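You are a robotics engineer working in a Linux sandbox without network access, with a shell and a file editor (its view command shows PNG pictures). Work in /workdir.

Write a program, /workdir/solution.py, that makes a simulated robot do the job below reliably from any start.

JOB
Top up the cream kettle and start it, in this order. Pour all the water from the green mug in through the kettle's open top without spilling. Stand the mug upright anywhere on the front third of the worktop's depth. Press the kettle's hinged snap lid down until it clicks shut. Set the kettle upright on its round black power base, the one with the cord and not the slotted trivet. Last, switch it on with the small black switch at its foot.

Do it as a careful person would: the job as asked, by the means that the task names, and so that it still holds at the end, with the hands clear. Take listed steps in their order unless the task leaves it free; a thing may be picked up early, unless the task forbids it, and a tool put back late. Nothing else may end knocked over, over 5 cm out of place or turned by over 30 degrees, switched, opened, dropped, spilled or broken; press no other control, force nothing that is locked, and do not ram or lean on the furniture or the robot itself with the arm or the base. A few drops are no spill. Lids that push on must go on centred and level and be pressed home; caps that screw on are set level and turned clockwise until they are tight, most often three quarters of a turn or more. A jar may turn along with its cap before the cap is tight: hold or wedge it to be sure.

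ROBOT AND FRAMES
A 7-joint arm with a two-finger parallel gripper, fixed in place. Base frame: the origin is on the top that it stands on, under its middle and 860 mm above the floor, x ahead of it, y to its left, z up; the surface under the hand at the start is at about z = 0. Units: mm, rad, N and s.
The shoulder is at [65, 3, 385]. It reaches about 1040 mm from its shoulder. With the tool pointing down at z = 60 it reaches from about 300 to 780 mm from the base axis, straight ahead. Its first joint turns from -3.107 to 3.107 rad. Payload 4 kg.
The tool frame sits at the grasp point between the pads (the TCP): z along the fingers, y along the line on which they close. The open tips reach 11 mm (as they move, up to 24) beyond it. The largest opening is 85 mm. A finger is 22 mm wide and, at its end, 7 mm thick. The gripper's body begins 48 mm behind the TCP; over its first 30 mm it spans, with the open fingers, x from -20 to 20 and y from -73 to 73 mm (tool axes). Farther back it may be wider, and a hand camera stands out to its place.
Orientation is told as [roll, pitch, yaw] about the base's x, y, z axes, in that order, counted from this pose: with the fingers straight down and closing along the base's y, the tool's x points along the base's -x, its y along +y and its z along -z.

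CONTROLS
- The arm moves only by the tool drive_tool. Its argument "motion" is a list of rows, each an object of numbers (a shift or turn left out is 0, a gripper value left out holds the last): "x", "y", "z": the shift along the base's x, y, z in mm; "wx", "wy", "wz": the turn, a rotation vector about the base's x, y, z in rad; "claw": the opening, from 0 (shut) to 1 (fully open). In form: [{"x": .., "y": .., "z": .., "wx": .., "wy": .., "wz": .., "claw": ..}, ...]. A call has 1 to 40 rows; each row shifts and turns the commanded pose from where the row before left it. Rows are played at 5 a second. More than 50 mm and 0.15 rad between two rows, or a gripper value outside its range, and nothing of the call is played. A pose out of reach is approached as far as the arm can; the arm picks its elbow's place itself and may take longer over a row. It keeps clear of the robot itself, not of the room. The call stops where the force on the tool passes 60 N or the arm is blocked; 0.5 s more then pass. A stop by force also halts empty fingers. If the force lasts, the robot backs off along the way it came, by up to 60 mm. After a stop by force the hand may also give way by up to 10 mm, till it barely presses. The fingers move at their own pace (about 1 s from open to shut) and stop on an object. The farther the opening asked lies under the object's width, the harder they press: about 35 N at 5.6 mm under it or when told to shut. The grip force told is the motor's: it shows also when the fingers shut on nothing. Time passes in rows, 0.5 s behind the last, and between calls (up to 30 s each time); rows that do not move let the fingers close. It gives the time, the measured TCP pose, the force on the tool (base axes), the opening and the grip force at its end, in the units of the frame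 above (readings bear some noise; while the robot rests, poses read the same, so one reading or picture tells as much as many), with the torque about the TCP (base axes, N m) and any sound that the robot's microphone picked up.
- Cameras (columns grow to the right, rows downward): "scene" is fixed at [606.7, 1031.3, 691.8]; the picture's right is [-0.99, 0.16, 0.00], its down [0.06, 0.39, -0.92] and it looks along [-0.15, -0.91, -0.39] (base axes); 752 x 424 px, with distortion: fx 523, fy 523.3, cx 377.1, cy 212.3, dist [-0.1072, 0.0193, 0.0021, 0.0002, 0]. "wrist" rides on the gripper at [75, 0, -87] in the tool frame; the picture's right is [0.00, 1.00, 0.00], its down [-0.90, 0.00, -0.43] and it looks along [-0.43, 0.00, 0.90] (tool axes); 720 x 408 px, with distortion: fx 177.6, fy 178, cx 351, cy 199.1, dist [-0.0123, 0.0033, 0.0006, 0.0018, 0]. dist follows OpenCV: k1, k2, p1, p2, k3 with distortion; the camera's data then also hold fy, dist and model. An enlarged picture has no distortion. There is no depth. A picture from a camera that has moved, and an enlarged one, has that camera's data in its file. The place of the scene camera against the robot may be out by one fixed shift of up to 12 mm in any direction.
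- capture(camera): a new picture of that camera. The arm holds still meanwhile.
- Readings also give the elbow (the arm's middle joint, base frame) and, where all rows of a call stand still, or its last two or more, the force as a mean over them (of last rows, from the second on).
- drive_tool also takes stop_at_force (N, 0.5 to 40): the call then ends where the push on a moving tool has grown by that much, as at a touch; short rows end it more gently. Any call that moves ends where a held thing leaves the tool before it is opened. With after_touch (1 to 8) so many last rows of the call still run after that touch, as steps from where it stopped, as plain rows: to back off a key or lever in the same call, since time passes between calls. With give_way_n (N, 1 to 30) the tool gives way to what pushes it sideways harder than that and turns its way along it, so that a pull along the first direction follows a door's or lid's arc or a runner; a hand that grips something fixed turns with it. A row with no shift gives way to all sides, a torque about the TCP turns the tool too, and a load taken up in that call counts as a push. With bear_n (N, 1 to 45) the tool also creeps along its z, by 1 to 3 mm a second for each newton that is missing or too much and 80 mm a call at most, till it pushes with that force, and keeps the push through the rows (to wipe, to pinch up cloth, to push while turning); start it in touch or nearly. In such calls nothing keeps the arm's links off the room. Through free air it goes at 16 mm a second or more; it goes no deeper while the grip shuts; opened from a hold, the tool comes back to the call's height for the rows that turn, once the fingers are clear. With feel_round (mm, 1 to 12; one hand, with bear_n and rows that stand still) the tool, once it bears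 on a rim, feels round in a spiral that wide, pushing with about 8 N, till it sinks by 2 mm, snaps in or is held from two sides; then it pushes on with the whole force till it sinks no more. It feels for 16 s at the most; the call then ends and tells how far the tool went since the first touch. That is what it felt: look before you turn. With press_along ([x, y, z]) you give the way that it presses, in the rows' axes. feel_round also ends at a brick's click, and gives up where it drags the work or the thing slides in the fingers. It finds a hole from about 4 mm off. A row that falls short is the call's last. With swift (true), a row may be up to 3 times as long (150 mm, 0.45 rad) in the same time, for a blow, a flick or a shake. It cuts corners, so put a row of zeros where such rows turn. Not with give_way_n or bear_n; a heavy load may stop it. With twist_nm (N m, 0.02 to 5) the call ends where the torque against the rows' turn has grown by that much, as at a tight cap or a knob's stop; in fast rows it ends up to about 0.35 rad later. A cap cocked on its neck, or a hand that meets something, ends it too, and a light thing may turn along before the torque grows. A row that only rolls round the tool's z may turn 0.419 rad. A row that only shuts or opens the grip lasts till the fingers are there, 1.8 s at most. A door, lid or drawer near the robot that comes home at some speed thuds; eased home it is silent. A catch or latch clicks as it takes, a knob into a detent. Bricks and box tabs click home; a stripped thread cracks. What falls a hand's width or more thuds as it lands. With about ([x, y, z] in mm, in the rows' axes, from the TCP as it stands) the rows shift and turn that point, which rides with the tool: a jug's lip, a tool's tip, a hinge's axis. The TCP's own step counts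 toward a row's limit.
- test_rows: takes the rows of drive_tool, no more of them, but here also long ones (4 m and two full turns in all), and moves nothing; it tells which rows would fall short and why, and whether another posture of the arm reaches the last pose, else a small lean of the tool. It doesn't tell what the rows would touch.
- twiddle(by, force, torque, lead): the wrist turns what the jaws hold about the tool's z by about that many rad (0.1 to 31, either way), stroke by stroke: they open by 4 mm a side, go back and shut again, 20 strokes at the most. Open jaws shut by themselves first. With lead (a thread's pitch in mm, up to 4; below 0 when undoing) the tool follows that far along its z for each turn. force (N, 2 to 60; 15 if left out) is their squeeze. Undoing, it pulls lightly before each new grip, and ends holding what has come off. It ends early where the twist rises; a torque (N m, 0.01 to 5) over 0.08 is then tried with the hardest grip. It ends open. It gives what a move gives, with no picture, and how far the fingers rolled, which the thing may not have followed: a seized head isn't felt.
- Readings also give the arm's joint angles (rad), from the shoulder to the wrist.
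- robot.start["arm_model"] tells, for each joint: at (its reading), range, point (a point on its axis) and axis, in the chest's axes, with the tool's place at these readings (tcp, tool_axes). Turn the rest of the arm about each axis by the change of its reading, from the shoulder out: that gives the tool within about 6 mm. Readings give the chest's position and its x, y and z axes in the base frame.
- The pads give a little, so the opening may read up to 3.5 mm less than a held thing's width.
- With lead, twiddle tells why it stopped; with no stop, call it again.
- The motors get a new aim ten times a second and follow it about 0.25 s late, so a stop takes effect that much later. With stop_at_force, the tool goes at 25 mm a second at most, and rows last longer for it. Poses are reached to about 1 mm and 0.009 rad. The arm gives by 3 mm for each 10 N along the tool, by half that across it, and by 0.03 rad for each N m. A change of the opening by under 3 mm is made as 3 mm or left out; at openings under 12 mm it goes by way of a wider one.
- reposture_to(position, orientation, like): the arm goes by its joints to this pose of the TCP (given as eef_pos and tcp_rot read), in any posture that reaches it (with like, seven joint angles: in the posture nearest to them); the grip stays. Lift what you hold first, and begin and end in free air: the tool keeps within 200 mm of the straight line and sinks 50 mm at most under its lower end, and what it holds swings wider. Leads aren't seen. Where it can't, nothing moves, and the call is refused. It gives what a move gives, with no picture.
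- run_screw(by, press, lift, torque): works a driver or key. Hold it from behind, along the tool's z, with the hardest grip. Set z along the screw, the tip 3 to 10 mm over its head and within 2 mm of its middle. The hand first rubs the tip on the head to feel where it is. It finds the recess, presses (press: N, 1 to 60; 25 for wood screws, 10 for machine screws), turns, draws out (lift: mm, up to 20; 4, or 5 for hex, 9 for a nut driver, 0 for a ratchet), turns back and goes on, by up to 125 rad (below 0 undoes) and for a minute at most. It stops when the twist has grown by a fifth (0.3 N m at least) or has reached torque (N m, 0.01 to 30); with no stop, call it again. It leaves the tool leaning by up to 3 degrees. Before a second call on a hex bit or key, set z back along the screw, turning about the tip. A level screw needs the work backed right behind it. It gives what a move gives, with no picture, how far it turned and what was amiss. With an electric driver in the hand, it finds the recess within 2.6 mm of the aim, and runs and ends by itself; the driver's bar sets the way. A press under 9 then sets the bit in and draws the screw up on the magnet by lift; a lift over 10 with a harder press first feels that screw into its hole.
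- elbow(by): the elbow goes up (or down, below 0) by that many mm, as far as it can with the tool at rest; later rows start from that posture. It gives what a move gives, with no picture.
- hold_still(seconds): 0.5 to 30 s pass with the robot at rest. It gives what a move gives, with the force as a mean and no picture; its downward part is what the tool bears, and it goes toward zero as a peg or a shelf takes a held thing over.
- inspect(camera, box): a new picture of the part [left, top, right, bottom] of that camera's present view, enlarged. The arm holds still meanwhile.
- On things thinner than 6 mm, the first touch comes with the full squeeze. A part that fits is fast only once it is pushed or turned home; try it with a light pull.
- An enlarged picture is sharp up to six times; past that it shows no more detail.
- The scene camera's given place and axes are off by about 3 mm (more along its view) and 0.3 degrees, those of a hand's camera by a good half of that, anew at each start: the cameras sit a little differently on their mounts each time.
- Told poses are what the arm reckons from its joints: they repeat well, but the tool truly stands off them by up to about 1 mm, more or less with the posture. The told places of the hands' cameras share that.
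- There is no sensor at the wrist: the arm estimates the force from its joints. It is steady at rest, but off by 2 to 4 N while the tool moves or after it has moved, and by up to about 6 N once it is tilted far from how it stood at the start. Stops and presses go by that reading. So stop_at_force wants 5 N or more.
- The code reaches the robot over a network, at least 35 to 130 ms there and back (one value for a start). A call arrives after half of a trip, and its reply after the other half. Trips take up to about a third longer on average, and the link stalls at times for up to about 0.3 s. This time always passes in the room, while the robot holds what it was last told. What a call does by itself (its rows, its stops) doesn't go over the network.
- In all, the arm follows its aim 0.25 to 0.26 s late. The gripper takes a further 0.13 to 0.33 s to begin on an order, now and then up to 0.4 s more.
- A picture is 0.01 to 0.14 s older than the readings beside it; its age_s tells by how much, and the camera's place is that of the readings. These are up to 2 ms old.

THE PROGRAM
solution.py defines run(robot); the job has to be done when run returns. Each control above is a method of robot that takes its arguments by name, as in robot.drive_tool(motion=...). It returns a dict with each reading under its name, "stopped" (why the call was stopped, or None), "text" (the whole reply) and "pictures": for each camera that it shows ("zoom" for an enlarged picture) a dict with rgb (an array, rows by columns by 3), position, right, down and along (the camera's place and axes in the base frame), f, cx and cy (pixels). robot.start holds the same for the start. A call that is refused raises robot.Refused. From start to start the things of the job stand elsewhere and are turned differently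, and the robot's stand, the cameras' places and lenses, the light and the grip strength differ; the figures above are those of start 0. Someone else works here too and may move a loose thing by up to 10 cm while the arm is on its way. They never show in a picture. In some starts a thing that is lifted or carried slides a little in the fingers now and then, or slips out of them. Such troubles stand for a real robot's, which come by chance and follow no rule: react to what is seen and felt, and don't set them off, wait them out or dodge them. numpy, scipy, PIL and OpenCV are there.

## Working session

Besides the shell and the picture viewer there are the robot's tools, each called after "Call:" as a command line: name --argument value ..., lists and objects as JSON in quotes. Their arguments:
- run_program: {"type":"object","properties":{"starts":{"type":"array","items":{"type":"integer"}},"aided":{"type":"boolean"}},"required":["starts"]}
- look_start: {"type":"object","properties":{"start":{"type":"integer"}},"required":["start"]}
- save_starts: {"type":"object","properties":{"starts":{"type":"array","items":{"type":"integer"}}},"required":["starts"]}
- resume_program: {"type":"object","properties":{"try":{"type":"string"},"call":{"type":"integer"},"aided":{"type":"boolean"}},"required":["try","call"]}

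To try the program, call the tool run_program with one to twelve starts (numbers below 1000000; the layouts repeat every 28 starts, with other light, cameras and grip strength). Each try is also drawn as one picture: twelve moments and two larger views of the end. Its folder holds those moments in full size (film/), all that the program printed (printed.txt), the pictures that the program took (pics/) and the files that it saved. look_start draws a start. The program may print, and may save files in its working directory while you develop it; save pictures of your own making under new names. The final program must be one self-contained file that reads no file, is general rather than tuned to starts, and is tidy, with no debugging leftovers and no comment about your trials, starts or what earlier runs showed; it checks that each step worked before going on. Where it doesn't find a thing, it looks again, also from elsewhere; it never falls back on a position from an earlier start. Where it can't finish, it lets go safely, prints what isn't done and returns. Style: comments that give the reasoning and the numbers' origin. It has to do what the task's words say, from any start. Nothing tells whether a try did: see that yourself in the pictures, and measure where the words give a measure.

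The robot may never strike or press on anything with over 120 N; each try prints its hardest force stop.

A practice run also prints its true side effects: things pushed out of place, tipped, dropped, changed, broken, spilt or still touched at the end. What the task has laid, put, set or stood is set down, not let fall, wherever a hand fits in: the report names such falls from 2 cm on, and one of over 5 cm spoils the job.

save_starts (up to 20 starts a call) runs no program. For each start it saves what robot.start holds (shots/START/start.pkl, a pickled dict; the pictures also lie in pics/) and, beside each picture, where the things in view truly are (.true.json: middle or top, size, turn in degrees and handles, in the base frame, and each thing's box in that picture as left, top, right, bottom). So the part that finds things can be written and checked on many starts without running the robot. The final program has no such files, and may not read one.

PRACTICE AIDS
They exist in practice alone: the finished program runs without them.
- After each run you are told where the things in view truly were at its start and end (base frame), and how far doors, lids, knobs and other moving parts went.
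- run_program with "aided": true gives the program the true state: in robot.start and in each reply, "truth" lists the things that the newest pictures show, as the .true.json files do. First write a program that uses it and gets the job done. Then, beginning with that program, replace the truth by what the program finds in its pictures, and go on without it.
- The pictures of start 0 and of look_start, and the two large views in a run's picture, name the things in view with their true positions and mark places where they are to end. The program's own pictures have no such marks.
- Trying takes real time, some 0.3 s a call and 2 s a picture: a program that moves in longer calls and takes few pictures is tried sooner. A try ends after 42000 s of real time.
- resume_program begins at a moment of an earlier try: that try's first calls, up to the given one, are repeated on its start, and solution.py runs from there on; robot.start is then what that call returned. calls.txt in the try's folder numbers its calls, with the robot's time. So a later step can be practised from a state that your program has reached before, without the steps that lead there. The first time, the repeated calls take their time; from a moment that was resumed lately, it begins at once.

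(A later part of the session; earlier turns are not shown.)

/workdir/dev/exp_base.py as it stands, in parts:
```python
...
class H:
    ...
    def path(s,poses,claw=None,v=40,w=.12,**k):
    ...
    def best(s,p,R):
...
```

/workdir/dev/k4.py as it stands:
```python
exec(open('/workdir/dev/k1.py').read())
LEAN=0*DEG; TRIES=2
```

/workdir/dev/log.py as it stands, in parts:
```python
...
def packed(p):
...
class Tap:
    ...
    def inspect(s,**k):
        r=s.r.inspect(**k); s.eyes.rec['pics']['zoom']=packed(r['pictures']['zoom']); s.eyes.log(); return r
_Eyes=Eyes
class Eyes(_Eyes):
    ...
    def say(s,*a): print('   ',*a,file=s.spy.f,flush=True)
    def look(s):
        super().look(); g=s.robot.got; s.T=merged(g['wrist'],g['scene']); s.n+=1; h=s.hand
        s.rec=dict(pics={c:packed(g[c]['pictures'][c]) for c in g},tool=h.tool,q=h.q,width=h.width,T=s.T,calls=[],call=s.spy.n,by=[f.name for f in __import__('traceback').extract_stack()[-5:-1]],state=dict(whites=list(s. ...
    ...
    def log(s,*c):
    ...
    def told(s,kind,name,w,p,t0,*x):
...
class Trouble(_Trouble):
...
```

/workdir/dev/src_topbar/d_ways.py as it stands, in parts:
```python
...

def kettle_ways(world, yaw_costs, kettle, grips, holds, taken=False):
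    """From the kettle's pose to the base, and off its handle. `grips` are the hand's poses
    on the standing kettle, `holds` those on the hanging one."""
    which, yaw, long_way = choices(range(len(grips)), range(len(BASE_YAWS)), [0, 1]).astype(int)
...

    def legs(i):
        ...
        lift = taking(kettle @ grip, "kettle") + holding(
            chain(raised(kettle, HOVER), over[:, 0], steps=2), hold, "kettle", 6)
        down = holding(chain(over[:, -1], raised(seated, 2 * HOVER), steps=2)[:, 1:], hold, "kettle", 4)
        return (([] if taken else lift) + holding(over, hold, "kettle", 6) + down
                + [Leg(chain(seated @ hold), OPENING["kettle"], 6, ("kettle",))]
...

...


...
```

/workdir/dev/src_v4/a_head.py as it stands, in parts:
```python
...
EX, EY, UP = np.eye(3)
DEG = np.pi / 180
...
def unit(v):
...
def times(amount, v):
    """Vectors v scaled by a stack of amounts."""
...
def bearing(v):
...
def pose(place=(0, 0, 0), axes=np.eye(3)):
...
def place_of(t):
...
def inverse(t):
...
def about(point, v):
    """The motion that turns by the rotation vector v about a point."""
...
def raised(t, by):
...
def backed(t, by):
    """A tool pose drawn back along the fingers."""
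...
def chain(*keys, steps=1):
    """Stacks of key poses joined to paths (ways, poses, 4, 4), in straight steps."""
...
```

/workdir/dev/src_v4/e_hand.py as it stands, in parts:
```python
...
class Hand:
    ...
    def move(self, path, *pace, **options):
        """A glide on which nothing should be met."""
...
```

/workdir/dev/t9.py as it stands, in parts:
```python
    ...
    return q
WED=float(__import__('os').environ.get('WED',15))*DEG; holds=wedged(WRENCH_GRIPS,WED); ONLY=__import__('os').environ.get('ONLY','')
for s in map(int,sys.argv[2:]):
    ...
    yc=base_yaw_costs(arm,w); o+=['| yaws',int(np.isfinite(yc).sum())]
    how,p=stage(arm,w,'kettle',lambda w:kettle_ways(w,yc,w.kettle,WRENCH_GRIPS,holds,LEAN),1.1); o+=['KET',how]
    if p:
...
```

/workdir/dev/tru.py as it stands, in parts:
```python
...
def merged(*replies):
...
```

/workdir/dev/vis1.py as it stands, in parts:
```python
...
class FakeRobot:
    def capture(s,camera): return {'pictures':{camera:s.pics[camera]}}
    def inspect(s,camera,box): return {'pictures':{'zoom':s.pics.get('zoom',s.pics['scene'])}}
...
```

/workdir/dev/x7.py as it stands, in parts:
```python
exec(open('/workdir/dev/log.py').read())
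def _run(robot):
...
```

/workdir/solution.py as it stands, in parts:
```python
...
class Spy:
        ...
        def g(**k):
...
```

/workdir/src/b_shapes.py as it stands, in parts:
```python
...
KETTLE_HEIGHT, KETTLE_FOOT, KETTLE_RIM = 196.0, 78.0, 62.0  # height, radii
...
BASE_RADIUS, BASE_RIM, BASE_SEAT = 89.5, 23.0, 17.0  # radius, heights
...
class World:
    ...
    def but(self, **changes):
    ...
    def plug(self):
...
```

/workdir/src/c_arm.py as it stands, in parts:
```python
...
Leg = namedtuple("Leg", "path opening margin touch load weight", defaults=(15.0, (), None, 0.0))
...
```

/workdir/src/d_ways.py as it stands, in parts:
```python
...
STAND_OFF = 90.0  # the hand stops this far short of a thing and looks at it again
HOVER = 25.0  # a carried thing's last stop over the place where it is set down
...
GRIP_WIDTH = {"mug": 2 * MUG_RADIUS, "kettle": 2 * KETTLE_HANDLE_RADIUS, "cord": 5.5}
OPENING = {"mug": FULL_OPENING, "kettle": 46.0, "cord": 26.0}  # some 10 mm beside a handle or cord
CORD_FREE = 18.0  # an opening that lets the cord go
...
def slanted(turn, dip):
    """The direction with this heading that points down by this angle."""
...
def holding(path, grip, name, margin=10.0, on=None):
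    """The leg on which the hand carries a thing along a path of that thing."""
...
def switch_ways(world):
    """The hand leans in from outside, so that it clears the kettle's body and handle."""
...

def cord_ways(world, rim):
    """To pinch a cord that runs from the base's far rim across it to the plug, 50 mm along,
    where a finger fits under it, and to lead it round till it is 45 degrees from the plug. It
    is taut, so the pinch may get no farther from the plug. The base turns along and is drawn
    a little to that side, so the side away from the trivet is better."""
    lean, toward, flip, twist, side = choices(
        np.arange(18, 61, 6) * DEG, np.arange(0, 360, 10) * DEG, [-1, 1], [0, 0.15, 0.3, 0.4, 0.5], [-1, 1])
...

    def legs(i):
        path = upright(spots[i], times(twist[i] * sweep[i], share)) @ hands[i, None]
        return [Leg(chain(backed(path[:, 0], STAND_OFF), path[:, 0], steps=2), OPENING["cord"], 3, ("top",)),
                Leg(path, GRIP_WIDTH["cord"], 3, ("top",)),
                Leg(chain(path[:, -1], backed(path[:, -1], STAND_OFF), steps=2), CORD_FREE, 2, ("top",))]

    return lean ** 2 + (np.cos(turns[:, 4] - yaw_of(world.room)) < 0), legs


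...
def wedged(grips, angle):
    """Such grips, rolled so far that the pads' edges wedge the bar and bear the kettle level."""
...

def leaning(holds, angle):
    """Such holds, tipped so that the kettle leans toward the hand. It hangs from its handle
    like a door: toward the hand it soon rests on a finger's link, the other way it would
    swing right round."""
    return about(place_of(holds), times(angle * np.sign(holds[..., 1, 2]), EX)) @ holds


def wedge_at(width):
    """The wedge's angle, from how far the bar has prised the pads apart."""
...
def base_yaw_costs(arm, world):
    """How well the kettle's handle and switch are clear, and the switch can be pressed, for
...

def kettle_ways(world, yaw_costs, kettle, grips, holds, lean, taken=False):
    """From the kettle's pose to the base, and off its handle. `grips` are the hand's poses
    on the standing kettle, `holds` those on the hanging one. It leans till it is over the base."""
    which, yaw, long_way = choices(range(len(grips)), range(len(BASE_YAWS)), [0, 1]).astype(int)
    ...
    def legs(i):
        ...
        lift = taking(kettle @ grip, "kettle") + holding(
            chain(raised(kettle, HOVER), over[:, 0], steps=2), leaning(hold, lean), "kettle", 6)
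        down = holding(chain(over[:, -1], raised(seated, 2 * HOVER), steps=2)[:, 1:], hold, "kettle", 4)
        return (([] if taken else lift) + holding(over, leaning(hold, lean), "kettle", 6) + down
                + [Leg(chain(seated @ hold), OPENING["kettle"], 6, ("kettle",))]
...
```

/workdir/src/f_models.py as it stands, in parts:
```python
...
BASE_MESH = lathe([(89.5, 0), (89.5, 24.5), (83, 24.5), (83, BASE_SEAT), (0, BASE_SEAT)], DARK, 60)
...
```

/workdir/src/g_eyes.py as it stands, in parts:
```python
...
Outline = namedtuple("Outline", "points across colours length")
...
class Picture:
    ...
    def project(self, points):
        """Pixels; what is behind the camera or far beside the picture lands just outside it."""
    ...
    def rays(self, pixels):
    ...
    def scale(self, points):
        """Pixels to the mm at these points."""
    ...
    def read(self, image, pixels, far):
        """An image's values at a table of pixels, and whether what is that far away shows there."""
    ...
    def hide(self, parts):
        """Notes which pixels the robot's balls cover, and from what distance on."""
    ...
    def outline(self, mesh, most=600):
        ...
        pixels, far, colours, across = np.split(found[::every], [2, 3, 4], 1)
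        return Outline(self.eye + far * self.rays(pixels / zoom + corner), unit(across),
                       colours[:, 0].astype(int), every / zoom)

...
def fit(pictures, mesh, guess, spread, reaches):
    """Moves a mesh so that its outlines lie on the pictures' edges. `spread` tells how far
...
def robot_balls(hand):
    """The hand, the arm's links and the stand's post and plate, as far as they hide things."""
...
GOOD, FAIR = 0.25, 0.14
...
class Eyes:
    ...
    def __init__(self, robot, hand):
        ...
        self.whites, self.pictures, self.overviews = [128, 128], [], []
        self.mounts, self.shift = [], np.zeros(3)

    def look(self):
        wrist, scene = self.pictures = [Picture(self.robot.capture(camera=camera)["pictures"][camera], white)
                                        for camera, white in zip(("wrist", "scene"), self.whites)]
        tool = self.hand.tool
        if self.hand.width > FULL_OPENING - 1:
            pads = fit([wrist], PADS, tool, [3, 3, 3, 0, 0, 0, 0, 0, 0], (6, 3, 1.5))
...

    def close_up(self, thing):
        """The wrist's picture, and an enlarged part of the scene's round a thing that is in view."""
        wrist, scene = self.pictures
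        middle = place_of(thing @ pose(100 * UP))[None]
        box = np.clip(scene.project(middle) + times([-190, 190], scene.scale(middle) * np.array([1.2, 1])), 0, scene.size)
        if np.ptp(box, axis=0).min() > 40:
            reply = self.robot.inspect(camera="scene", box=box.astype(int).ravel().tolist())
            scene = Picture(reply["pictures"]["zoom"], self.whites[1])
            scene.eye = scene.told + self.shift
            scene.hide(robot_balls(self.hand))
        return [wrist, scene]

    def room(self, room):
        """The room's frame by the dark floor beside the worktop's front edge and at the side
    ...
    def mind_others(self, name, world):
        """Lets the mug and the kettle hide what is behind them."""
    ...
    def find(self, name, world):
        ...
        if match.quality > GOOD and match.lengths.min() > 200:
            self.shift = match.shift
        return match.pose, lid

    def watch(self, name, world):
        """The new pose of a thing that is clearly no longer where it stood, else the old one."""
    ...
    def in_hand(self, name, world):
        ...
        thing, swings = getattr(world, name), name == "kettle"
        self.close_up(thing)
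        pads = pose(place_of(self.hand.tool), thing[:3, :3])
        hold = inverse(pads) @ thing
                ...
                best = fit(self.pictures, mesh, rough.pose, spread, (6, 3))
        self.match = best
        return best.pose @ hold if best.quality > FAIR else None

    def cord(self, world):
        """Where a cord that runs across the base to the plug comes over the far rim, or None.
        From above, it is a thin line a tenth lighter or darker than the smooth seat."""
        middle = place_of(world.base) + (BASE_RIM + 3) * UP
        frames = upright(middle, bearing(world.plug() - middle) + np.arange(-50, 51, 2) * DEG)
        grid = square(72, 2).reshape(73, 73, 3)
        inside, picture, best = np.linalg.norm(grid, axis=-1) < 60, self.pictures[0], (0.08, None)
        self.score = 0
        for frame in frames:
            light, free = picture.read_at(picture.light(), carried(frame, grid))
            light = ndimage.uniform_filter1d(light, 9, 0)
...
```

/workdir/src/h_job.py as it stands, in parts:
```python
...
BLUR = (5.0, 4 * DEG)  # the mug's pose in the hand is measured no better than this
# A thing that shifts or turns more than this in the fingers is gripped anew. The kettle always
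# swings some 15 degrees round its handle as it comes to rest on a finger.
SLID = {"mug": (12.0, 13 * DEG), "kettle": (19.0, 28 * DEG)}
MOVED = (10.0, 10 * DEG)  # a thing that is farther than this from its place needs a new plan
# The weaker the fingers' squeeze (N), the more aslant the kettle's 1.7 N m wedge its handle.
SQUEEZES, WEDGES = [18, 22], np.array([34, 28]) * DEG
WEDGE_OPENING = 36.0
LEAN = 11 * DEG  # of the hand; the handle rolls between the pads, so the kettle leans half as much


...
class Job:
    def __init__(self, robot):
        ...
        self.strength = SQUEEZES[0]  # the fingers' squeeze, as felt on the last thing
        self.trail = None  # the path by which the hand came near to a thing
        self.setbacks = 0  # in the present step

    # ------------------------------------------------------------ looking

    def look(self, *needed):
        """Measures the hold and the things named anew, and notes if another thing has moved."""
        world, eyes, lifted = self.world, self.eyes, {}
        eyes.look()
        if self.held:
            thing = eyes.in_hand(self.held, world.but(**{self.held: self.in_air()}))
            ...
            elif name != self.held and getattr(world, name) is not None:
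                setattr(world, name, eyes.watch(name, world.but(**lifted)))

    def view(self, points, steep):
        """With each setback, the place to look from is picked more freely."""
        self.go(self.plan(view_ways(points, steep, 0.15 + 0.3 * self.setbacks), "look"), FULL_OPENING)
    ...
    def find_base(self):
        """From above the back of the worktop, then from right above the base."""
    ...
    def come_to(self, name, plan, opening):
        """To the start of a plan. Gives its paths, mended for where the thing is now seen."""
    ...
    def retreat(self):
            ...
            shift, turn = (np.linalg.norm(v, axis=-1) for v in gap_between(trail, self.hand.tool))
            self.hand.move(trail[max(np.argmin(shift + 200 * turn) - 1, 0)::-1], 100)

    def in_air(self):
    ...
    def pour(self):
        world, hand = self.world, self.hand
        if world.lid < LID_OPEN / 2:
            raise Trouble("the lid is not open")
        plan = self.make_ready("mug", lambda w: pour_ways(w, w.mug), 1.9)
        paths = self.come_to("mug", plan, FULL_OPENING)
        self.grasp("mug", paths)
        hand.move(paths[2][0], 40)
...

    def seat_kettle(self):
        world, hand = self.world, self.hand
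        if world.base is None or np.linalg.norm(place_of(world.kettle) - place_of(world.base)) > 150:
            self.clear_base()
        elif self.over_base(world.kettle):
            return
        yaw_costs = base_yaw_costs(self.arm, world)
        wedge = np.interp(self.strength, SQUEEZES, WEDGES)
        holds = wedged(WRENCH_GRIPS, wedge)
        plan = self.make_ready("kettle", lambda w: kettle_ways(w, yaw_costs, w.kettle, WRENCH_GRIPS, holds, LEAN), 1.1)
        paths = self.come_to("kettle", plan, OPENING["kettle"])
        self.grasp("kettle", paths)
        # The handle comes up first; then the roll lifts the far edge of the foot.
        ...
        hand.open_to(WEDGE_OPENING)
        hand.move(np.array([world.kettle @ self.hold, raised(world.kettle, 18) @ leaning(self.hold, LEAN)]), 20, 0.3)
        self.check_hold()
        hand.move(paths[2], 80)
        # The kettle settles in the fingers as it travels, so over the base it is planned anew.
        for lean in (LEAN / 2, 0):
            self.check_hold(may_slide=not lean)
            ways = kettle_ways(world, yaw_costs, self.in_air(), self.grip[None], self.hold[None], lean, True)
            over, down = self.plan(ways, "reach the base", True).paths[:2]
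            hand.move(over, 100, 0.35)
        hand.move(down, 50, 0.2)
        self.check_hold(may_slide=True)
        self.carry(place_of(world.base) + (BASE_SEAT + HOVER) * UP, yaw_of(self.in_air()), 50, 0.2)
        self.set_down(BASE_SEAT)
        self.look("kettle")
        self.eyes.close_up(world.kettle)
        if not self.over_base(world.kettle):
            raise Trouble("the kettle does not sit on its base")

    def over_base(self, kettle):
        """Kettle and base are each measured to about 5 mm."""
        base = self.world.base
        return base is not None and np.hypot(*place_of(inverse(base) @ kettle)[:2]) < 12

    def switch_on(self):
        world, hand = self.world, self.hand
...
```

```bash
cd /workdir && cp -r src dev/src_v5 && python3 - <<'EOF'
def sub(p,*pairs):
    s=open(p).read()
    for a,b in pairs:
        assert s.count(a)==1,(p,a,s.count(a)); s=s.replace(a,b)
    open(p,'w').write(s)
sub('src/d_ways.py',
('''    is taut, so the pinch may get no farther from the plug. The base turns along and is drawn
    a little to that side, so the side away from the trivet is better."""''',
'''    is taut, so the pinch may get no farther from the plug. The base turns along and is drawn
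    a little to that side, so the side away from the trivet is better. The freed cord lies on
    the lower pad, which would drag it along; so the hand leaves almost level at first."""'''),
('''        return [Leg(chain(backed(path[:, 0], STAND_OFF), path[:, 0], steps=2), OPENING["cord"], 3, ("top",)),
                Leg(path, GRIP_WIDTH["cord"], 3, ("top",)),
                Leg(chain(path[:, -1], backed(path[:, -1], STAND_OFF), steps=2), CORD_FREE, 2, ("top",))]
''','''        out = pose(-50 * slanted(bearing(path[:, -1, :, 2]), 12 * DEG)) @ path[:, -1]
        return [Leg(chain(backed(path[:, 0], STAND_OFF), path[:, 0], steps=2), OPENING["cord"], 3, ("top",)),
                Leg(path, GRIP_WIDTH["cord"], 3, ("top",)),
                Leg(chain(path[:, -1], out, backed(out, 60), steps=2), CORD_FREE, 2, ("top",))]
'''),
('''def leaning(holds, angle):
    """Such holds, tipped so that the kettle leans toward the hand. It hangs from its handle
    like a door: toward the hand it soon rests on a finger's link, the other way it would
    swing right round."""
    return about(place_of(holds), times(angle * np.sign(holds[..., 1, 2]), EX)) @ holds


''',''),
('kettle, grips, holds, lean, taken=False):','kettle, grips, holds, taken=False):'),
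('''those on the hanging one. It leans till it is over the base."""''','''those on the hanging one."""'''),
('''over[:, 0], steps=2), leaning(hold, lean), "kettle", 6)''','''over[:, 0], steps=2), hold, "kettle", 6)'''),
('holding(over, leaning(hold, lean), "kettle", 6)','holding(over, hold, "kettle", 6)'),
('chain(raised(kettle, HOVER), over[:, 0], steps=2)','chain(raised(kettle, HOVER), over[:, 0], steps=2)'))
sub('src/g_eyes.py',
('''        return Outline(self.eye + far * self.rays(pixels / zoom + corner), unit(across),
                       colours[:, 0].astype(int), every / zoom)''',
'''        points = self.eye + far * self.rays(pixels / zoom + corner)
        fine = max(self.scale(points), 1) if len(points) else 1  # the meshes are no finer than 1 mm
        return Outline(points, unit(across), colours[:, 0].astype(int), every / zoom / fine)'''),
('''        self.mounts, self.shift = [], np.zeros(3)

    def look(self):
        wrist, scene = self.pictures = [Picture(self.robot.capture(camera=camera)["pictures"][camera], white)
                                        for camera, white in zip(("wrist", "scene"), self.whites)]
        tool = self.hand.tool
''','''        self.mounts, self.shift, self.scene = [], np.zeros(3), None

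    def scene_picture(self, around):
        """All of the scene, or an enlarged part round a kettle that is in view."""
        if around is not None:
            middle = place_of(around @ pose(80 * UP))[None]
            box = np.clip(self.scene.project(middle) + times([-210, 210], [self.scene.scale(middle)]),
                          0, self.scene.size).astype(int)
            if np.ptp(box, axis=0).min() > 40:
                reply = self.robot.inspect(camera="scene", box=box.ravel().tolist())
                return Picture(reply["pictures"]["zoom"], self.whites[1])
        self.scene = Picture(self.robot.capture(camera="scene")["pictures"]["scene"], self.whites[1])
        return self.scene

    def look(self, around=None):
        wrist = Picture(self.robot.capture(camera="wrist")["pictures"]["wrist"], self.whites[0])
        scene, tool = self.scene_picture(around), self.hand.tool
        self.pictures = [wrist, scene]
'''),
('''    def close_up(self, thing):
        """The wrist's picture, and an enlarged part of the scene's round a thing that is in view."""
        wrist, scene = self.pictures
        middle = place_of(thing @ pose(100 * UP))[None]
        box = np.clip(scene.project(middle) + times([-190, 190], scene.scale(middle) * np.array([1.2, 1])), 0, scene.size)
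        if np.ptp(box, axis=0).min() > 40:
            reply = self.robot.inspect(camera="scene", box=box.astype(int).ravel().tolist())
            scene = Picture(reply["pictures"]["zoom"], self.whites[1])
            scene.eye = scene.told + self.shift
            scene.hide(robot_balls(self.hand))
        return [wrist, scene]

''',''),
('''        self.close_up(thing)
''',''),
('''        self.match = best
        return best.pose @ hold if best.quality > FAIR else None
''','''        self.match = best
        if best.quality < FAIR:
            return None
        self.pictures[1].eye = self.pictures[1].told + best.shift
        return best.pose @ hold

    def base_under(self, world):
        """The base measured in the same pictures as the kettle, so that the cameras' errors cancel."""
        self.mind_others("base", world)
        match = fit(self.pictures, BASE_MESH, world.base, [3, 3, 0, 0, 0, 0, 2, 2, 2], (8, 4, 2))
        self.match = match
        return match.pose if match.quality > FAIR else world.base
'''),
('''            self.shift = match.shift
        return match.pose, lid''','''            self.shift = match.shift
        self.pictures[1].eye = self.pictures[1].told + match.shift
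        return match.pose, lid'''))
sub('src/h_job.py',
('''# A thing that shifts or turns more than this in the fingers is gripped anew. The kettle always
# swings some 15 degrees round its handle as it comes to rest on a finger.
''','''# A thing that shifts or turns more than this in the fingers is gripped anew. The kettle may
# swing some 15 degrees round its handle as it comes to rest on a finger.
'''),
('''# The weaker the fingers' squeeze (N), the more aslant the kettle's 1.7 N m wedge its handle.
SQUEEZES, WEDGES = [18, 22], np.array([34, 28]) * DEG
WEDGE_OPENING = 36.0
LEAN = 11 * DEG  # of the hand; the handle rolls between the pads, so the kettle leans half as much
''','''# The kettle's 1.7 N m prise the pads apart till its handle is wedged aslant between their
# edges. At this opening they lie wide enough to bear it level; a weak squeeze (N) gives more.
WEDGE_OPENING = 36.0
SQUEEZES, WEDGES = [18, 22], np.array([34, 28]) * DEG
'''),
('''        world, eyes, lifted = self.world, self.eyes, {}
        eyes.look()
''','''        world, eyes, lifted = self.world, self.eyes, {}
        eyes.look(self.in_air() if self.held == "kettle" else None)
'''),
('''                setattr(world, name, eyes.watch(name, world.but(**lifted)))
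''','''                setattr(world, name, eyes.watch(name, world.but(**lifted)))
        if self.over_base(lifted.get("kettle", world.kettle), 30):
            world.base = eyes.base_under(world.but(**lifted))
'''),
('''[max(np.argmin(shift + 200 * turn) - 1, 0)::-1], 100)''','''[max(np.argmin(shift + 200 * turn) - 1, 0)::-1], 100, 0.4)'''),
('''            self.trail = None
            hand.move(backed(hand.tool, STAND_OFF), 60)
            self.find_base()''','''            self.trail = None
            hand.move(pose(place_of(hand.tool) - place_of(plan.paths[2][0])) @ plan.paths[2][1:]
                      @ pose((0, 0, 0), plan.paths[2][0, :3, :3].T @ hand.tool[:3, :3]), 20)
            self.find_base()'''),
('''    def seat_kettle(self):
        world, hand = self.world, self.hand
        if world.base is None or np.linalg.norm(place_of(world.kettle) - place_of(world.base)) > 150:
            self.clear_base()
        elif self.over_base(world.kettle):
            return
        yaw_costs = base_yaw_costs(self.arm, world)
        wedge = np.interp(self.strength, SQUEEZES, WEDGES)
        holds = wedged(WRENCH_GRIPS, wedge)
        plan = self.make_ready("kettle", lambda w: kettle_ways(w, yaw_costs, w.kettle, WRENCH_GRIPS, holds, LEAN), 1.1)
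        paths = self.come_to("kettle", plan, OPENING["kettle"])
''','''    def over_base(self, kettle, within=10):
        """The seat leaves the kettle 5 mm of play, and each is measured to about 2 mm."""
        base = self.world.base
        return base is not None and np.hypot(*place_of(inverse(base) @ kettle)[:2]) < within

    def seat_kettle(self):
        if not self.over_base(self.world.kettle):
            self.lift_onto_base()

    def lift_onto_base(self):
        world, hand = self.world, self.hand
        perched = self.over_base(world.kettle, BASE_RADIUS + KETTLE_FOOT)
        if not perched:
            self.clear_base()
        yaw_costs = base_yaw_costs(self.arm, world)
        wedge = np.interp(self.strength, SQUEEZES, WEDGES)

        def ways_in(world):
            return kettle_ways(world, yaw_costs, world.kettle, WRENCH_GRIPS, wedged(WRENCH_GRIPS, wedge))

        plan = self.plan(ways_in(world), "lift the kettle") if perched else self.make_ready("kettle", ways_in, 1.1)
        paths = self.come_to("kettle", plan, OPENING["kettle"])
'''),
('''        hand.move(np.array([world.kettle @ self.hold, raised(world.kettle, 18) @ leaning(self.hold, LEAN)]), 20, 0.3)
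        self.check_hold()
        hand.move(paths[2], 80)
        # The kettle settles in the fingers as it travels, so over the base it is planned anew.
        for lean in (LEAN / 2, 0):
            self.check_hold(may_slide=not lean)
            ways = kettle_ways(world, yaw_costs, self.in_air(), self.grip[None], self.hold[None], lean, True)
            over, down = self.plan(ways, "reach the base", True).paths[:2]
            hand.move(over, 100, 0.35)
        hand.move(down, 50, 0.2)
        self.check_hold(may_slide=True)
''','''        hand.move(raised(world.kettle @ self.hold, [0, 18]), 20, 0.3)
        self.check_hold()
        hand.move(paths[2], 80)
        # The kettle settles in the fingers as it travels, so over the base it is planned anew.
        self.trail = hand.tool[None]
        for arrived in (False, True):
            self.check_hold(may_slide=arrived)
            ways = kettle_ways(world, yaw_costs, self.in_air(), self.grip[None], self.hold[None], True)
            over, down = self.plan(ways, "reach the base", True).paths[:2]
            self.trail = np.concatenate([self.trail, over])
            hand.move(over, 100, 0.35)
        self.trail = np.concatenate([self.trail, down])
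        hand.move(down, 50, 0.2)
        self.trail = None
        self.check_hold(may_slide=True)
'''),
('''        self.eyes.close_up(world.kettle)
''',''),
('''    def over_base(self, kettle):
        """Kettle and base are each measured to about 5 mm."""
        base = self.world.base
        return base is not None and np.hypot(*place_of(inverse(base) @ kettle)[:2]) < 12

''',''),
('''        world, hand = self.world, self.hand
        if not hand.clicks:
            self.press(self.come_to("kettle", self.plan(switch_ways(world), "press the switch"), 0), [12, 25, 38])
        if not hand.clicks:
            raise Trouble("the switch did not click")
''','''        """The switch latches with one click. If the kettle rides on the base's rim, it springs
        back with another."""
        world, hand = self.world, self.hand
        if hand.clicks > 1:
            self.lift_onto_base()
            hand.clicks = 0
        if not hand.clicks:
            self.press(self.come_to("kettle", self.plan(switch_ways(world), "press the switch"), 0), [12, 25, 38])
        if hand.clicks != 1:
            raise Trouble("the switch did not stay down")
'''))
EOF
grep -n "click" runs/042_start659/spy.txt -A3 | tail -14 | cut -c1-200
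```

```text
62:  65 shut_lid drive 116.9 [587 -10 251] F [-2  3  2] w 0.0 25 stopped in row 26: the force on the tool changed by as much  click 
63-  66 shut_lid drive 118.7 [589 -10 279] F [-2  0  0] w 0.0 28   
64-  67 press drive 119.8 [588 -11 279] F [0 1 0] w 0.0 28   
65-  68 retreat drive 121.8 [580  -4 369] F [ 0  0 -2] w 0.0 28   
--
127:  137 switch_on drive 289.4 [ 691 -421   52] F [-2  3  2] w 0.0 28 stopped in row 31: the force on the tool changed by as much  click, click, click 
128:  138 switch_on drive 291.4 [ 690 -421   88] F [-1  2 -2] w 0.0 28  click 
129-  139 press drive 292.6 [ 691 -421   89] F [-2  2 -2] w 0.0 28   
130-  140 retreat drive 294.7 [ 700 -385  172] F [ 0  2 -1] w 0.0 28   
```

```bash
cd /workdir && python3 - <<'EOF'
def sub(p,*pairs):
    s=open(p).read()
    for a,b in pairs:
        assert s.count(a)==1,(p,a,s.count(a)); s=s.replace(a,b)
    open(p,'w').write(s)
sub('src/d_ways.py',
('''so the side away from the trivet is better. The freed cord lies on
    the lower pad, which would drag it along; so the hand leaves almost level at first."""''','''so the side away from the trivet is better."""'''),
('''        out = pose(-50 * slanted(bearing(path[:, -1, :, 2]), 12 * DEG)) @ path[:, -1]
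''',''),
('Leg(chain(path[:, -1], out, backed(out, 60), steps=2), CORD_FREE','Leg(off_cord(path[:, -1]), CORD_FREE'),
('''def cord_ways(world, rim):''','''def off_cord(tools):
    """A freed cord lies on the lower pad, which would drag it; so the hand leaves almost level."""
    out = pose(-50 * slanted(bearing(tools[..., 2]), 12 * DEG)) @ tools
    return chain(tools, out, backed(out, 60), steps=2)


def cord_ways(world, rim):'''))
sub('src/h_job.py',
('''            hand.move(pose(place_of(hand.tool) - place_of(plan.paths[2][0])) @ plan.paths[2][1:]
                      @ pose((0, 0, 0), plan.paths[2][0, :3, :3].T @ hand.tool[:3, :3]), 20)
''','''            hand.move(off_cord(hand.tool), 20)
'''))
for f in ('dev/log.py','dev/k1.py'):
  sub(f,
('''        r=s.r.inspect(**k); s.eyes.rec['pics']['zoom']=packed(r['pictures']['zoom']); s.eyes.log(); return r''','''        r=s.got['zoom']=s.r.inspect(**k); return r'''),
('''    def look(s):
        super().look(); g=s.robot.got; s.T=merged(g['wrist'],g['scene']);''','''    def base_under(s,w):
        t=time.process_time(); p=super().base_under(w); s.told('under','base',w,p,t); return p
    def look(s,around=None):
        s.robot.got.pop('zoom',0); super().look(around); g=s.robot.got; s.T=merged(g['wrist'],g.get('zoom',g['scene']));'''))
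sub('dev/t9.py',(',holds,LEAN)',',holds)'),("get('WED',15)","get('WED',28)"))
EOF
diff dev/log.py dev/k1.py; dev/mk.sh k1.py; python3 -c "import ast;ast.parse(open('/workdir/solution.py').read())"; grep -n "shut_lid\|retreat" runs/042_start657/spy.txt | tail -3 | cut -c1-100
```

```text
47a48,57
> STR={650:38,657:42,660:41,661:36,659:34,644:26,647:20,546:28,550:38,555:19,513:20,522:19,530:22,551:40,552:22,519:22,515:39,517:38,535:35}
> def _pour(s): s.strength=STR.get(START,28)
> Job.pour=_pour; Job.stand_mug=Job.shut_lid=lambda s:None
> _wi=World.__init__
> def _winit(s): _wi(s); s.lid=0
> World.__init__=_winit
> _room=Eyes.room
> def _r(s,g):
>     r=_room(s,g); return s.W.room if r is None else r
> Eyes.room=_r
138:  146 shut_lid drive 285.0 [777  19 253] F [ 0 -2  2] w 0.0 33 stopped in row 28: the force on t
139:  147 shut_lid drive 286.8 [776  18 280] F [ 1 -1 -1] w 0.0 33   
141:  149 retreat drive 290.1 [750  27 365] F [ 1 -1  0] w 0.0 33   
```

Call:
resume_program --try "042_start657" --call 152 --aided true

```text
start 657: the program ran to its end; ended at 511 s after 102 calls; force stops 0; side effects: kettle base cord was pushed out of place; picture: runs/052_start657/film.png
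truly, at the start (base frame, mm): mug middle [404.0, -25.0, 48.0], turned 145.0 degrees; kettle middle [808.0, -6.0, 98.0], turned -36.0 degrees; worktop top [164.0, -32.0, 0.0], turned 180.0 degrees; kettle lid middle [826.0, -18.0, 256.0], turned to 81.9 degrees (shut 0.0, open 82.0); kettle base top [699.0, -537.0, 17.0], turned 10.0 degrees; kettle switch middle [771.0, -98.0, 22.0], turned to -0.0 degrees (shut 0.0, open 14.0)
truly, at the end (base frame, mm): mug middle [382.0, -32.0, 48.0], turned -135.0 degrees; kettle middle [673.0, -537.0, 114.0], turned 176.0 degrees; worktop top [164.0, -32.0, 0.0], turned 180.0 degrees; kettle lid middle [701.0, -539.0, 215.0], turned to -0.0 degrees (shut 0.0, open 82.0); kettle switch middle [657.0, -440.0, 29.0], turned to 14.0 degrees (shut 0.0, open 14.0); aubergine middle [619.0, -350.0, 62.0], turned -168.0 degrees; kettle base plug middle [650.0, -631.0, 160.0], turned -180.0 degrees; kettle base middle [700.0, -540.0, 12.0], turned -108.0 degrees; aubergine middle [599.0, -235.0, 63.0], turned 172.0 degrees; wooden board middle [570.0, -290.0, 11.0], turned -177.0 degrees; kettle base cord middle [694.0, -610.0, 55.0]; trivet middle [517.0, -525.0, 9.0], turned -179.0 degrees; onion middle [445.0, -350.0, 61.0], turned 180.0 degrees; garlic bulb middle [440.0, -240.0, 48.0], turned 180.0 degrees; serving bowl middle [280.0, -515.0, 38.0], turned 180.0 degrees; kitchen scale middle [275.0, -285.0, 9.0], turned 180.0 degrees
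truly, parts that move: kettle lid turns from 0 (shut) to 82 (open) degrees: 81.9 at the start, -0 to 81.9 on the way, -0 at the end; kettle switch turns from 0 (shut) to 14 (open) degrees: -0 at the start, -0 to 14 on the way, 14 at the end; top wide drawer slides from 0 (shut) to 380 (open) mm: 0 at the start, 0 to 0 on the way, 0 at the end; kitchen scale tare button slides from 0 (shut) to 2 (open) mm: -0 at the start, -0 to -0 on the way, -0 at the end
Done.
calls 102 real 312 cpu 28
```

```bash
cd /workdir && cut -c1-180 runs/052_start657/spy.txt | grep -v "plan make_ready" | tail -62; grep -l "cord" shots/*/pics/*.true.json | head; grep -h -A3 '"kettle base cord"' runs/038_start41/pics/*.json 2>/dev/null | head -5; ls runs/038_start41 | head -20
```

```text
  44 come_to drive 390.6 [825 -52 267] F [ 2  0 -1] w 46.4 0   
    LOOK 8 call 46 shift>come_to>look
    find kettle at [784  12   0] chg [ 2 -3  0] [0 0 1] ERR [1 0 0] [0 0 0] q 0.43 [803 821] 0.1s lid 0
  47 grasp drive 392.8 [828 -55 265] F [ 1 -1 -1] w 46.4 0   
  48 grasp drive 397.0 [862 -47 184] F [ 0 -1  1] w 46.4 0   
  49 shift drive 398.4 [862 -45 185] F [ 1  2 -1] w 25.2 43   [(kettle, [[806, -11, 98], -29, 0])]
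  50 shift drive 406.2 [618 -77 189] F [ 0 -1 -8] w 25.2 42   [(kettle, [[669, -39, 100], -142, 1])]
  51 shift drive 407.6 [617 -76 186] F [-4 -3 -4] w 25.2 43   [(kettle, [[670, -38, 98], -143, 0])]
  52 shift drive 409.5 [617 -76 186] F [ 0 -1 -2] w 45.6 0   [(kettle, [[671, -39, 98], -143, 0])]
  53 let_go drive 413.7 [624 -40 267] F [ 0 -2 -2] w 45.6 0   
    LOOK 9 call 55 make_ready>shift>look
    find kettle at [694 -21   0] chg [-8  9  0] [0 0 8] ERR [-2 -1  0] [0 0 1] q 0.48 [ 804 1192] 0.1s lid 0
    LOOK 10 call 60 lift_onto_base>come_to>look
    find kettle at [697 -20   0] chg [4 0 0] [0 0 0] ERR [2 0 0] [0 0 1] q 0.38 [1713  804] 0.1s lid 0
  61 grasp drive 424.3 [549 -36 154] F [ 1 -3 -1] w 45.6 0   
  62 grasp drive 428.5 [ 602 -101  122] F [ 1 -2 -2] w 45.6 0   
  63 lift_onto drive 430.1 [ 603 -101  122] F [ 5 -2  0] w 24.0 42   [(kettle, [[670, -38, 98], -142, 0])]
  64 seat_kett drive 431.3 [ 602 -101  122] F [ 2 -2 -1] w 36.4 0   
  65 lift_onto drive 436.3 [ 602 -100  141] F [  1  -2 -16] w 41.6 26   [(kettle, [[667, -36, 113], -141, 2])]
  66 look captu [(kettle, [[667, -37, 112], -141, 3])]
  67 look inspe [(kettle, [[668, -36, 111], -141, 3])]
    LOOK 11 call 67 lift_onto_base>check_hold>look
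    in_hand kettle at [695 -26  15] chg [ 4 -3  3] [-2 -4  2] ERR [ 3 -4  3] [-1 -1  1] q 0.20 [1159  753] 2.8s tilt 4
  68 lift_onto drive 442.9 [ 602 -102  272] F [  1  -3 -17] w 41.6 26   [(kettle, [[668, -38, 245], -141, 3])]
    LOOK 12 call 70 lift_onto_base>check_hold>look
    in_hand kettle at [696 -25 148] chg [-1  4  0] [ 1  1 -1] ERR [ 1 -2  1] [ 0 -1  0] q 0.34 [1162 1665] 0.1s tilt 3
    plan plan lift_onto_base 1.23 0.0s
  71 lift_onto drive 449.5 [ 576 -515  271] F [  0  -3 -18] w 40.4 19   [(kettle, [[666, -523, 242], 166, 2])]
  72 look captu [(kettle, [[666, -522, 242], 167, 2])]
  73 look inspe [(kettle, [[667, -522, 242], 167, 2])]
    LOOK 13 call 73 lift_onto_base>check_hold>look
    in_hand kettle at [ 698 -527  146] chg [ -4 -10  -5] [ 2  0 -8] ERR [ 0 -2  2] [ 0 -1  0] q 0.30 [1303 1126] 0.1s tilt 2
    under base at [ 697 -542    0] chg [-2  1  0] [0 0 0] ERR - q 0.34 [  0 261] 0.1s
    plan plan lift_onto_base 0.95 0.0s
  74 lift_onto drive 452.6 [ 577 -518  278] F [  2  -3 -18] w 40.4 19   [(kettle, [[667, -514, 249], 174, 1])]
  75 lift_onto drive 455.6 [ 576 -542  194] F [  0  -1 -17] w 40.4 18   [(kettle, [[666, -537, 164], 175, 2])]
    LOOK 14 call 77 lift_onto_base>check_hold>look
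    in_hand kettle at [ 696 -538   67] chg [0 1 0] [1 0 0] ERR [ 1 -1  2] [ 0 -1  0] q 0.27 [1284 1052] 0.1s tilt 1
    watch base at [ 697 -542    0] chg [0 0 0] [0 0 0] ERR - q -0.02 [  0 384] 0.6s
    under base at [ 697 -542    0] chg [0 0 0] [0 0 0] ERR - q -0.02 [  0 394] 0.1s
  78 carry drive 459.1 [ 577 -543  169] F [  2  -1 -15] w 40.4 19   [(kettle, [[667, -538, 139], 175, 1])]
  79 set_down drive 460.8 [ 576 -543  156] F [  1   0 -16] w 40.4 19   [(kettle, [[666, -537, 126], 176, 1])]
  80 lift_onto drive 464.2 [ 577 -543  142] F [  1  -1 -11] w 40.4 18 stopped in row 14: the force on the tool changed by as much   [(kettle, [[667, -536, 114], 176, 0])]
  81 set_down drive 466.1 [ 576 -543  141] F [ -1   0 -11] w 54.5 0   [(kettle, [[669, -535, 115], 176, 1])]
  82 set_down drive 469.4 [ 576 -538  139] F [ 2 -2 -3] w 54.8 0   [(kettle, [[673, -536, 114], 176, 0])]
  83 set_down drive 470.7 [ 575 -538  139] F [ 1 -2 -3] w 46.0 0   
  84 let_go drive 474.9 [ 584 -454  172] F [ 0 -4 -2] w 46.0 0   
    LOOK 15 call 86 seat_kettle>lift_onto_base>look
    find kettle at [ 704 -539   17] chg [5 3 0] [0 0 1] ERR [-1 -1  1] [0 0 1] q 0.28 [1749  405] 0.1s lid 0
    watch base at [ 697 -542    0] chg [0 0 0] [0 0 0] ERR - q -0.04 [118 101] 0.5s
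    under base at [ 697 -542    0] chg [0 0 0] [0 0 0] ERR - q -0.05 [105 102] 0.1s
    plan plan switch_on 0.81 0.0s
  95 come_to drive 496.4 [ 646 -423  176] F [ 0 -1  0] w 0.0 35   
    LOOK 16 call 97 switch_on>come_to>look
    find kettle at [ 703 -537   17] chg [-1  2  0] [0 0 0] ERR [-1  2  1] [0 0 1] q 0.30 [847 545] 0.1s lid 0
    watch base at [ 697 -542    0] chg [0 0 0] [0 0 0] ERR - q 0.08 [185  98] 0.5s
    under base at [ 697 -542    0] chg [0 0 0] [0 0 0] ERR - q 0.09 [185 101] 0.1s
  98 press drive 499.6 [ 652 -438   89] F [-1 -1 -2] w 0.0 34   
  99 switch_on drive 505.9 [ 653 -438   56] F [1 0 0] w 0.0 35 stopped in row 28: the force on the tool changed by as much  click [(kettle, [[673, -537, 114], 176, 0]), (switch, 14
  100 switch_on drive 507.9 [ 653 -438   89] F [ 0 -1 -2] w 0.0 34   
  101 press drive 509.1 [ 653 -437   88] F [ 0 -1 -2] w 0.0 34   
  102 retreat drive 511.3 [ 644 -421  177] F [ 1 -1 -2] w 0.0 34   
calls.txt
film
film.png
look01.pkl
look02.pkl
look03.pkl
look04.pkl
look05.pkl
pics
printed.txt
solution.py
spy.txt
```

View /workdir/runs/052_start657/film.png

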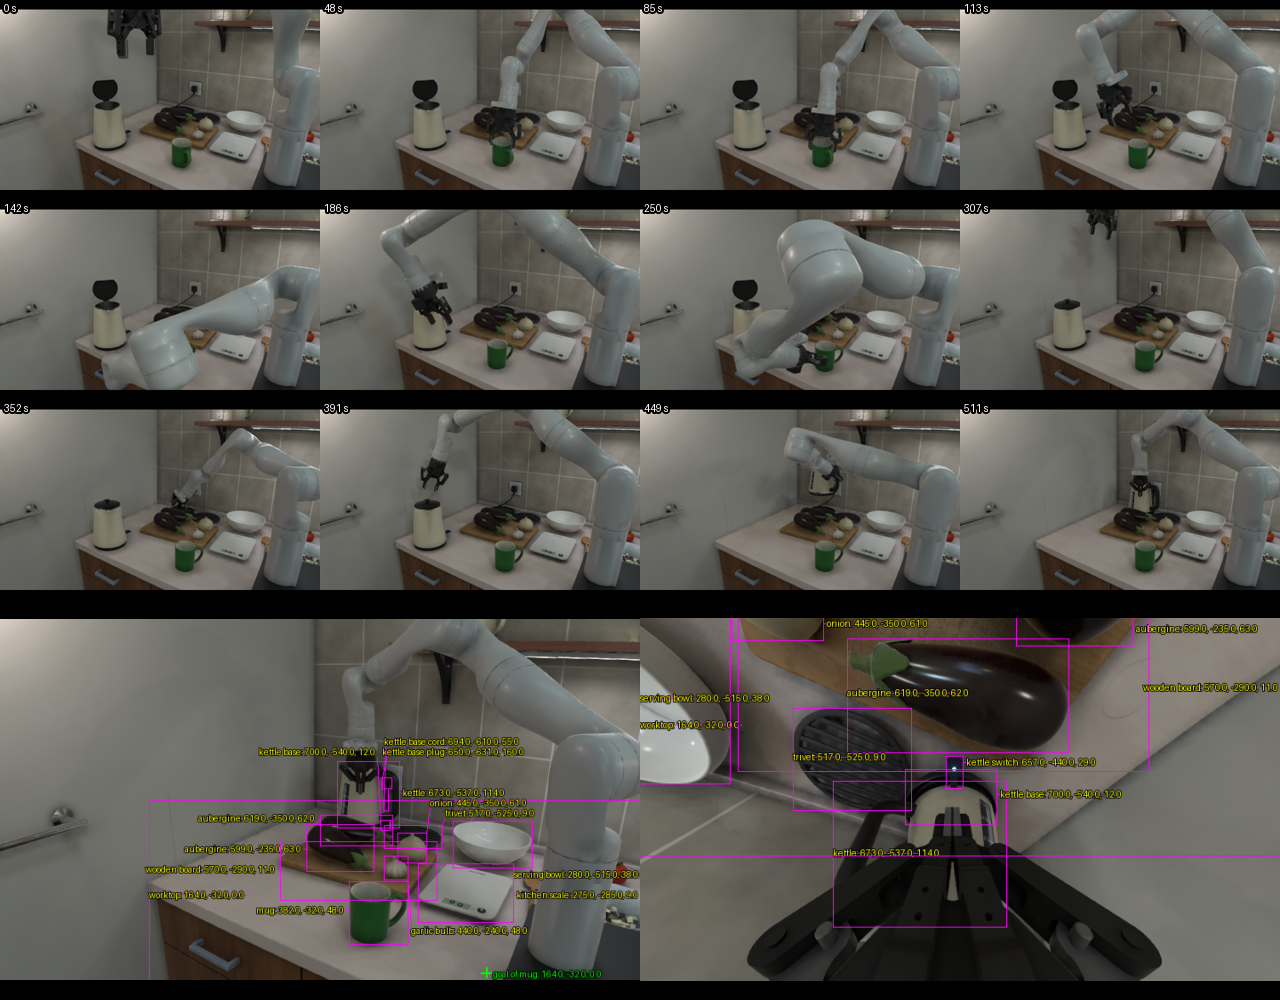

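```bash
cd /workdir && python3 - <<'EOF'
import pickle,glob
for d in ['052_start657','038_start41','038_start69','038_start97','038_start125']:
  print(d); last=None
  for f in sorted(glob.glob(f'runs/{d}/look*.pkl')):
    L=pickle.load(open(f,'rb')); T=L['T']; v=[{k:v for k,v in T[n].items() if k not in('name','box')} for n in ('kettle base cord','base body') if n in T]
    if v and v!=last: print(' ',f[-6:-4],v)
    last=v or last
EOF
sed -n 8,30p runs/052_start657/spy.txt | cut -c1-160
```

```text
052_start657
  05 [{'centre': [707.0, -536.0, 66.0], 'corners': [[652.0, -621.0, 124.0], [757.0, -457.0, 17.0], [744.0, -456.0, 8.0], [650.0, -620.0, 130.0]], 'top_z': 130.0}, {'centre': [699.0, -537.0, 12.0], 'size': [179.0, 179.0, 23.0], 'yaw': -10.0, 'tilt': 0, 'foot_top_z': [0.0, 23.0]}]
  07 [{'centre': [695.0, -594.0, 68.0], 'corners': [[650.0, -620.0, 130.0], [766.0, -612.0, 10.0], [767.0, -600.0, 8.0], [655.0, -560.0, 93.0]], 'top_z': 130.0}]
  13 [{'centre': [695.0, -594.0, 68.0], 'corners': [[650.0, -620.0, 130.0], [766.0, -612.0, 10.0], [767.0, -600.0, 8.0], [655.0, -560.0, 93.0]], 'top_z': 130.0}, {'centre': [696.0, -540.0, 12.0], 'size': [179.0, 179.0, 23.0], 'yaw': -111.0, 'tilt': 0, 'foot_top_z': [0.0, 23.0]}]
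  14 [{'centre': [692.0, -605.0, 57.0], 'corners': [[774.0, -609.0, 10.0], [774.0, -596.0, 8.0], [638.0, -588.0, 64.0], [650.0, -620.0, 130.0]], 'top_z': 130.0}, {'centre': [700.0, -540.0, 12.0], 'size': [179.0, 179.0, 23.0], 'yaw': -108.0, 'tilt': 0, 'foot_top_z': [0.0, 23.0]}]
  15 [{'centre': [694.0, -610.0, 55.0], 'corners': [[651.0, -622.0, 123.0], [774.0, -609.0, 10.0], [774.0, -596.0, 8.0], [640.0, -594.0, 68.0]], 'top_z': 130.0}, {'centre': [700.0, -540.0, 12.0], 'size': [179.0, 179.0, 23.0], 'yaw': -108.0, 'tilt': 0, 'foot_top_z': [0.0, 23.0]}]
038_start41
  05 [{'centre': [707.0, -536.0, 66.0], 'corners': [[652.0, -621.0, 124.0], [757.0, -457.0, 17.0], [744.0, -456.0, 8.0], [650.0, -620.0, 130.0]], 'top_z': 130.0}, {'centre': [699.0, -537.0, 12.0], 'size': [179.0, 179.0, 23.0], 'yaw': -10.0, 'tilt': 0, 'foot_top_z': [0.0, 23.0]}]
038_start69
  05 [{'centre': [707.0, -536.0, 66.0], 'corners': [[652.0, -621.0, 124.0], [757.0, -457.0, 17.0], [744.0, -456.0, 8.0], [650.0, -620.0, 130.0]], 'top_z': 130.0}, {'centre': [699.0, -537.0, 12.0], 'size': [179.0, 179.0, 23.0], 'yaw': -10.0, 'tilt': 0, 'foot_top_z': [0.0, 23.0]}]
038_start97
038_start125
  05 [{'centre': [707.0, -536.0, 66.0], 'corners': [[652.0, -621.0, 124.0], [757.0, -457.0, 17.0], [744.0, -456.0, 8.0], [650.0, -620.0, 130.0]], 'top_z': 130.0}, {'centre': [699.0, -537.0, 12.0], 'size': [179.0, 179.0, 23.0], 'yaw': -10.0, 'tilt': 0, 'foot_top_z': [0.0, 23.0]}]
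    find kettle at [782  15   0] chg - ERR [-1  2  0] [0 0 0] q 0.50 [641 816] 3.5s lid 0
    plan plan view 1.00 0.0s
    LOOK 4 call 16 clear_base>find_base>look
    find base at [ 701 -539    0] chg - ERR [ 2 -2  0] [0 0 0] q 0.25 [250 186] 2.0s lid 0
    plan plan view 1.55 0.0s
    LOOK 5 call 21 clear_base>find_base>look
    find base at [ 702 -541    0] chg [ 1 -2  0] [0 0 0] ERR [ 3 -4  0] [0 0 0] q 0.24 [280 186] 2.0s lid 0
    plan plan clear_base 1.12 0.3s
  27 clear_bas drive 347.4 [ 664 -480  126] F [ 1 -1  0] w 25.6 0   
  28 clear_bas drive 352.2 [ 721 -502   60] F [ 1 -1  0] w 25.6 0   
  29 lift_onto drive 353.8 [ 721 -502   60] F [ 2 -1  0] w 4.4 42   
  30 lift_onto drive 361.2 [ 715 -612   51] F [ 3  0 -2] w 4.4 43   [(base, [[702, -540, 17], -85])]
  31 lift_onto drive 362.6 [ 714 -612   51] F [ 2 -1 -2] w 18.4 0   
  32 clear_bas drive 369.3 [ 670 -534  106] F [ 0 -1 -2] w 18.4 0   [(base, [[696, -540, 17], -91])]
    plan plan view 1.05 0.0s
  36 view drive 376.8 [ 382 -265  397] F [ 1 -2 -1] w 85.2 0   
    LOOK 6 call 38 clear_base>find_base>look
    find base at [ 698 -541    0] chg [-4  0  0] [0 0 0] ERR [ 2 -1  0] [0 0 0] q 0.26 [248 186] 0.1s lid 0
    plan plan view 1.63 0.0s
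    LOOK 7 call 42 clear_base>find_base>look
    find base at [ 699 -543    0] chg [ 1 -2  0] [0 0 0] ERR [ 3 -3  0] [0 0 0] q 0.24 [295 186] 2.1s lid 0
    plan make_ready lift_onto_base None 0.2s
    plan make_ready lift_onto_base None 0.0s
```

```bash
cd /workdir && cat > solution.py <<'EOF'
def run(robot):
    for t in robot.capture(camera='wrist').get('truth',[]):
        if 'cord' in t['name']: print(t)
EOF
```

```text
(no output)
```

Call:
resume_program --try "042_start657" --call 182 --aided true

```text
start 657: the program ran to its end; ended at 360 s after 1 calls; force stops 0; side effects: none; picture: runs/053_start657/film.png
truly, at the start (base frame, mm): mug middle [404.0, -25.0, 48.0], turned 145.0 degrees; kettle middle [808.0, -6.0, 98.0], turned -36.0 degrees; worktop top [164.0, -32.0, 0.0], turned 180.0 degrees; kettle lid middle [826.0, -18.0, 256.0], turned to 81.9 degrees (shut 0.0, open 82.0); kettle base top [699.0, -537.0, 17.0], turned 10.0 degrees; kettle switch middle [771.0, -98.0, 22.0], turned to -0.0 degrees (shut 0.0, open 14.0)
truly, at the end (base frame, mm): mug middle [382.0, -32.0, 48.0], turned -135.0 degrees; kettle middle [809.0, -6.0, 98.0], turned -36.0 degrees; worktop top [164.0, -32.0, 0.0], turned 180.0 degrees; kettle lid middle [786.0, 11.0, 199.0], turned to -0.0 degrees (shut 0.0, open 82.0); kettle base top [758.0, -510.0, 17.0], turned -154.0 degrees; kettle switch middle [771.0, -98.0, 22.0], turned to 0.0 degrees (shut 0.0, open 14.0); aubergine middle [619.0, -350.0, 62.0], turned -168.0 degrees; aubergine middle [599.0, -235.0, 63.0], turned 172.0 degrees; kettle base plug middle [650.0, -631.0, 160.0], turned 180.0 degrees; kettle base cord middle [682.0, -582.0, 80.0]; kettle base middle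 [758.0, -510.0, 12.0], turned -174.0 degrees; wooden board middle [570.0, -290.0, 11.0], turned -177.0 degrees; onion middle [445.0, -350.0, 61.0], turned 180.0 degrees; tumbler middle [500.0, -560.0, 626.0], turned 180.0 degrees; garlic bulb middle [440.0, -240.0, 48.0], turned 180.0 degrees; trivet middle [458.0, -518.0, 9.0], turned -166.0 degrees
truly, parts that move: kettle lid turns from 0 (shut) to 82 (open) degrees: 81.9 at the start, -0 to 81.9 on the way, -0 at the end; kettle switch turns from 0 (shut) to 14 (open) degrees: -0 at the start, -0 to -0 on the way, 0 at the end; kitchen scale tare button slides from 0 (shut) to 2 (open) mm: -0 at the start, -0 to -0 on the way, -0 at the end
{'name': 'kettle base cord', 'centre': [682.0, -582.0, 80.0], 'corners': [[650.0, -620.0, 130.0], [737.0, -601.0, 8.0], [705.0, -576.0, 52.0], [648.0, -559.0, 123.0]], 'top_z': 130.0}
```

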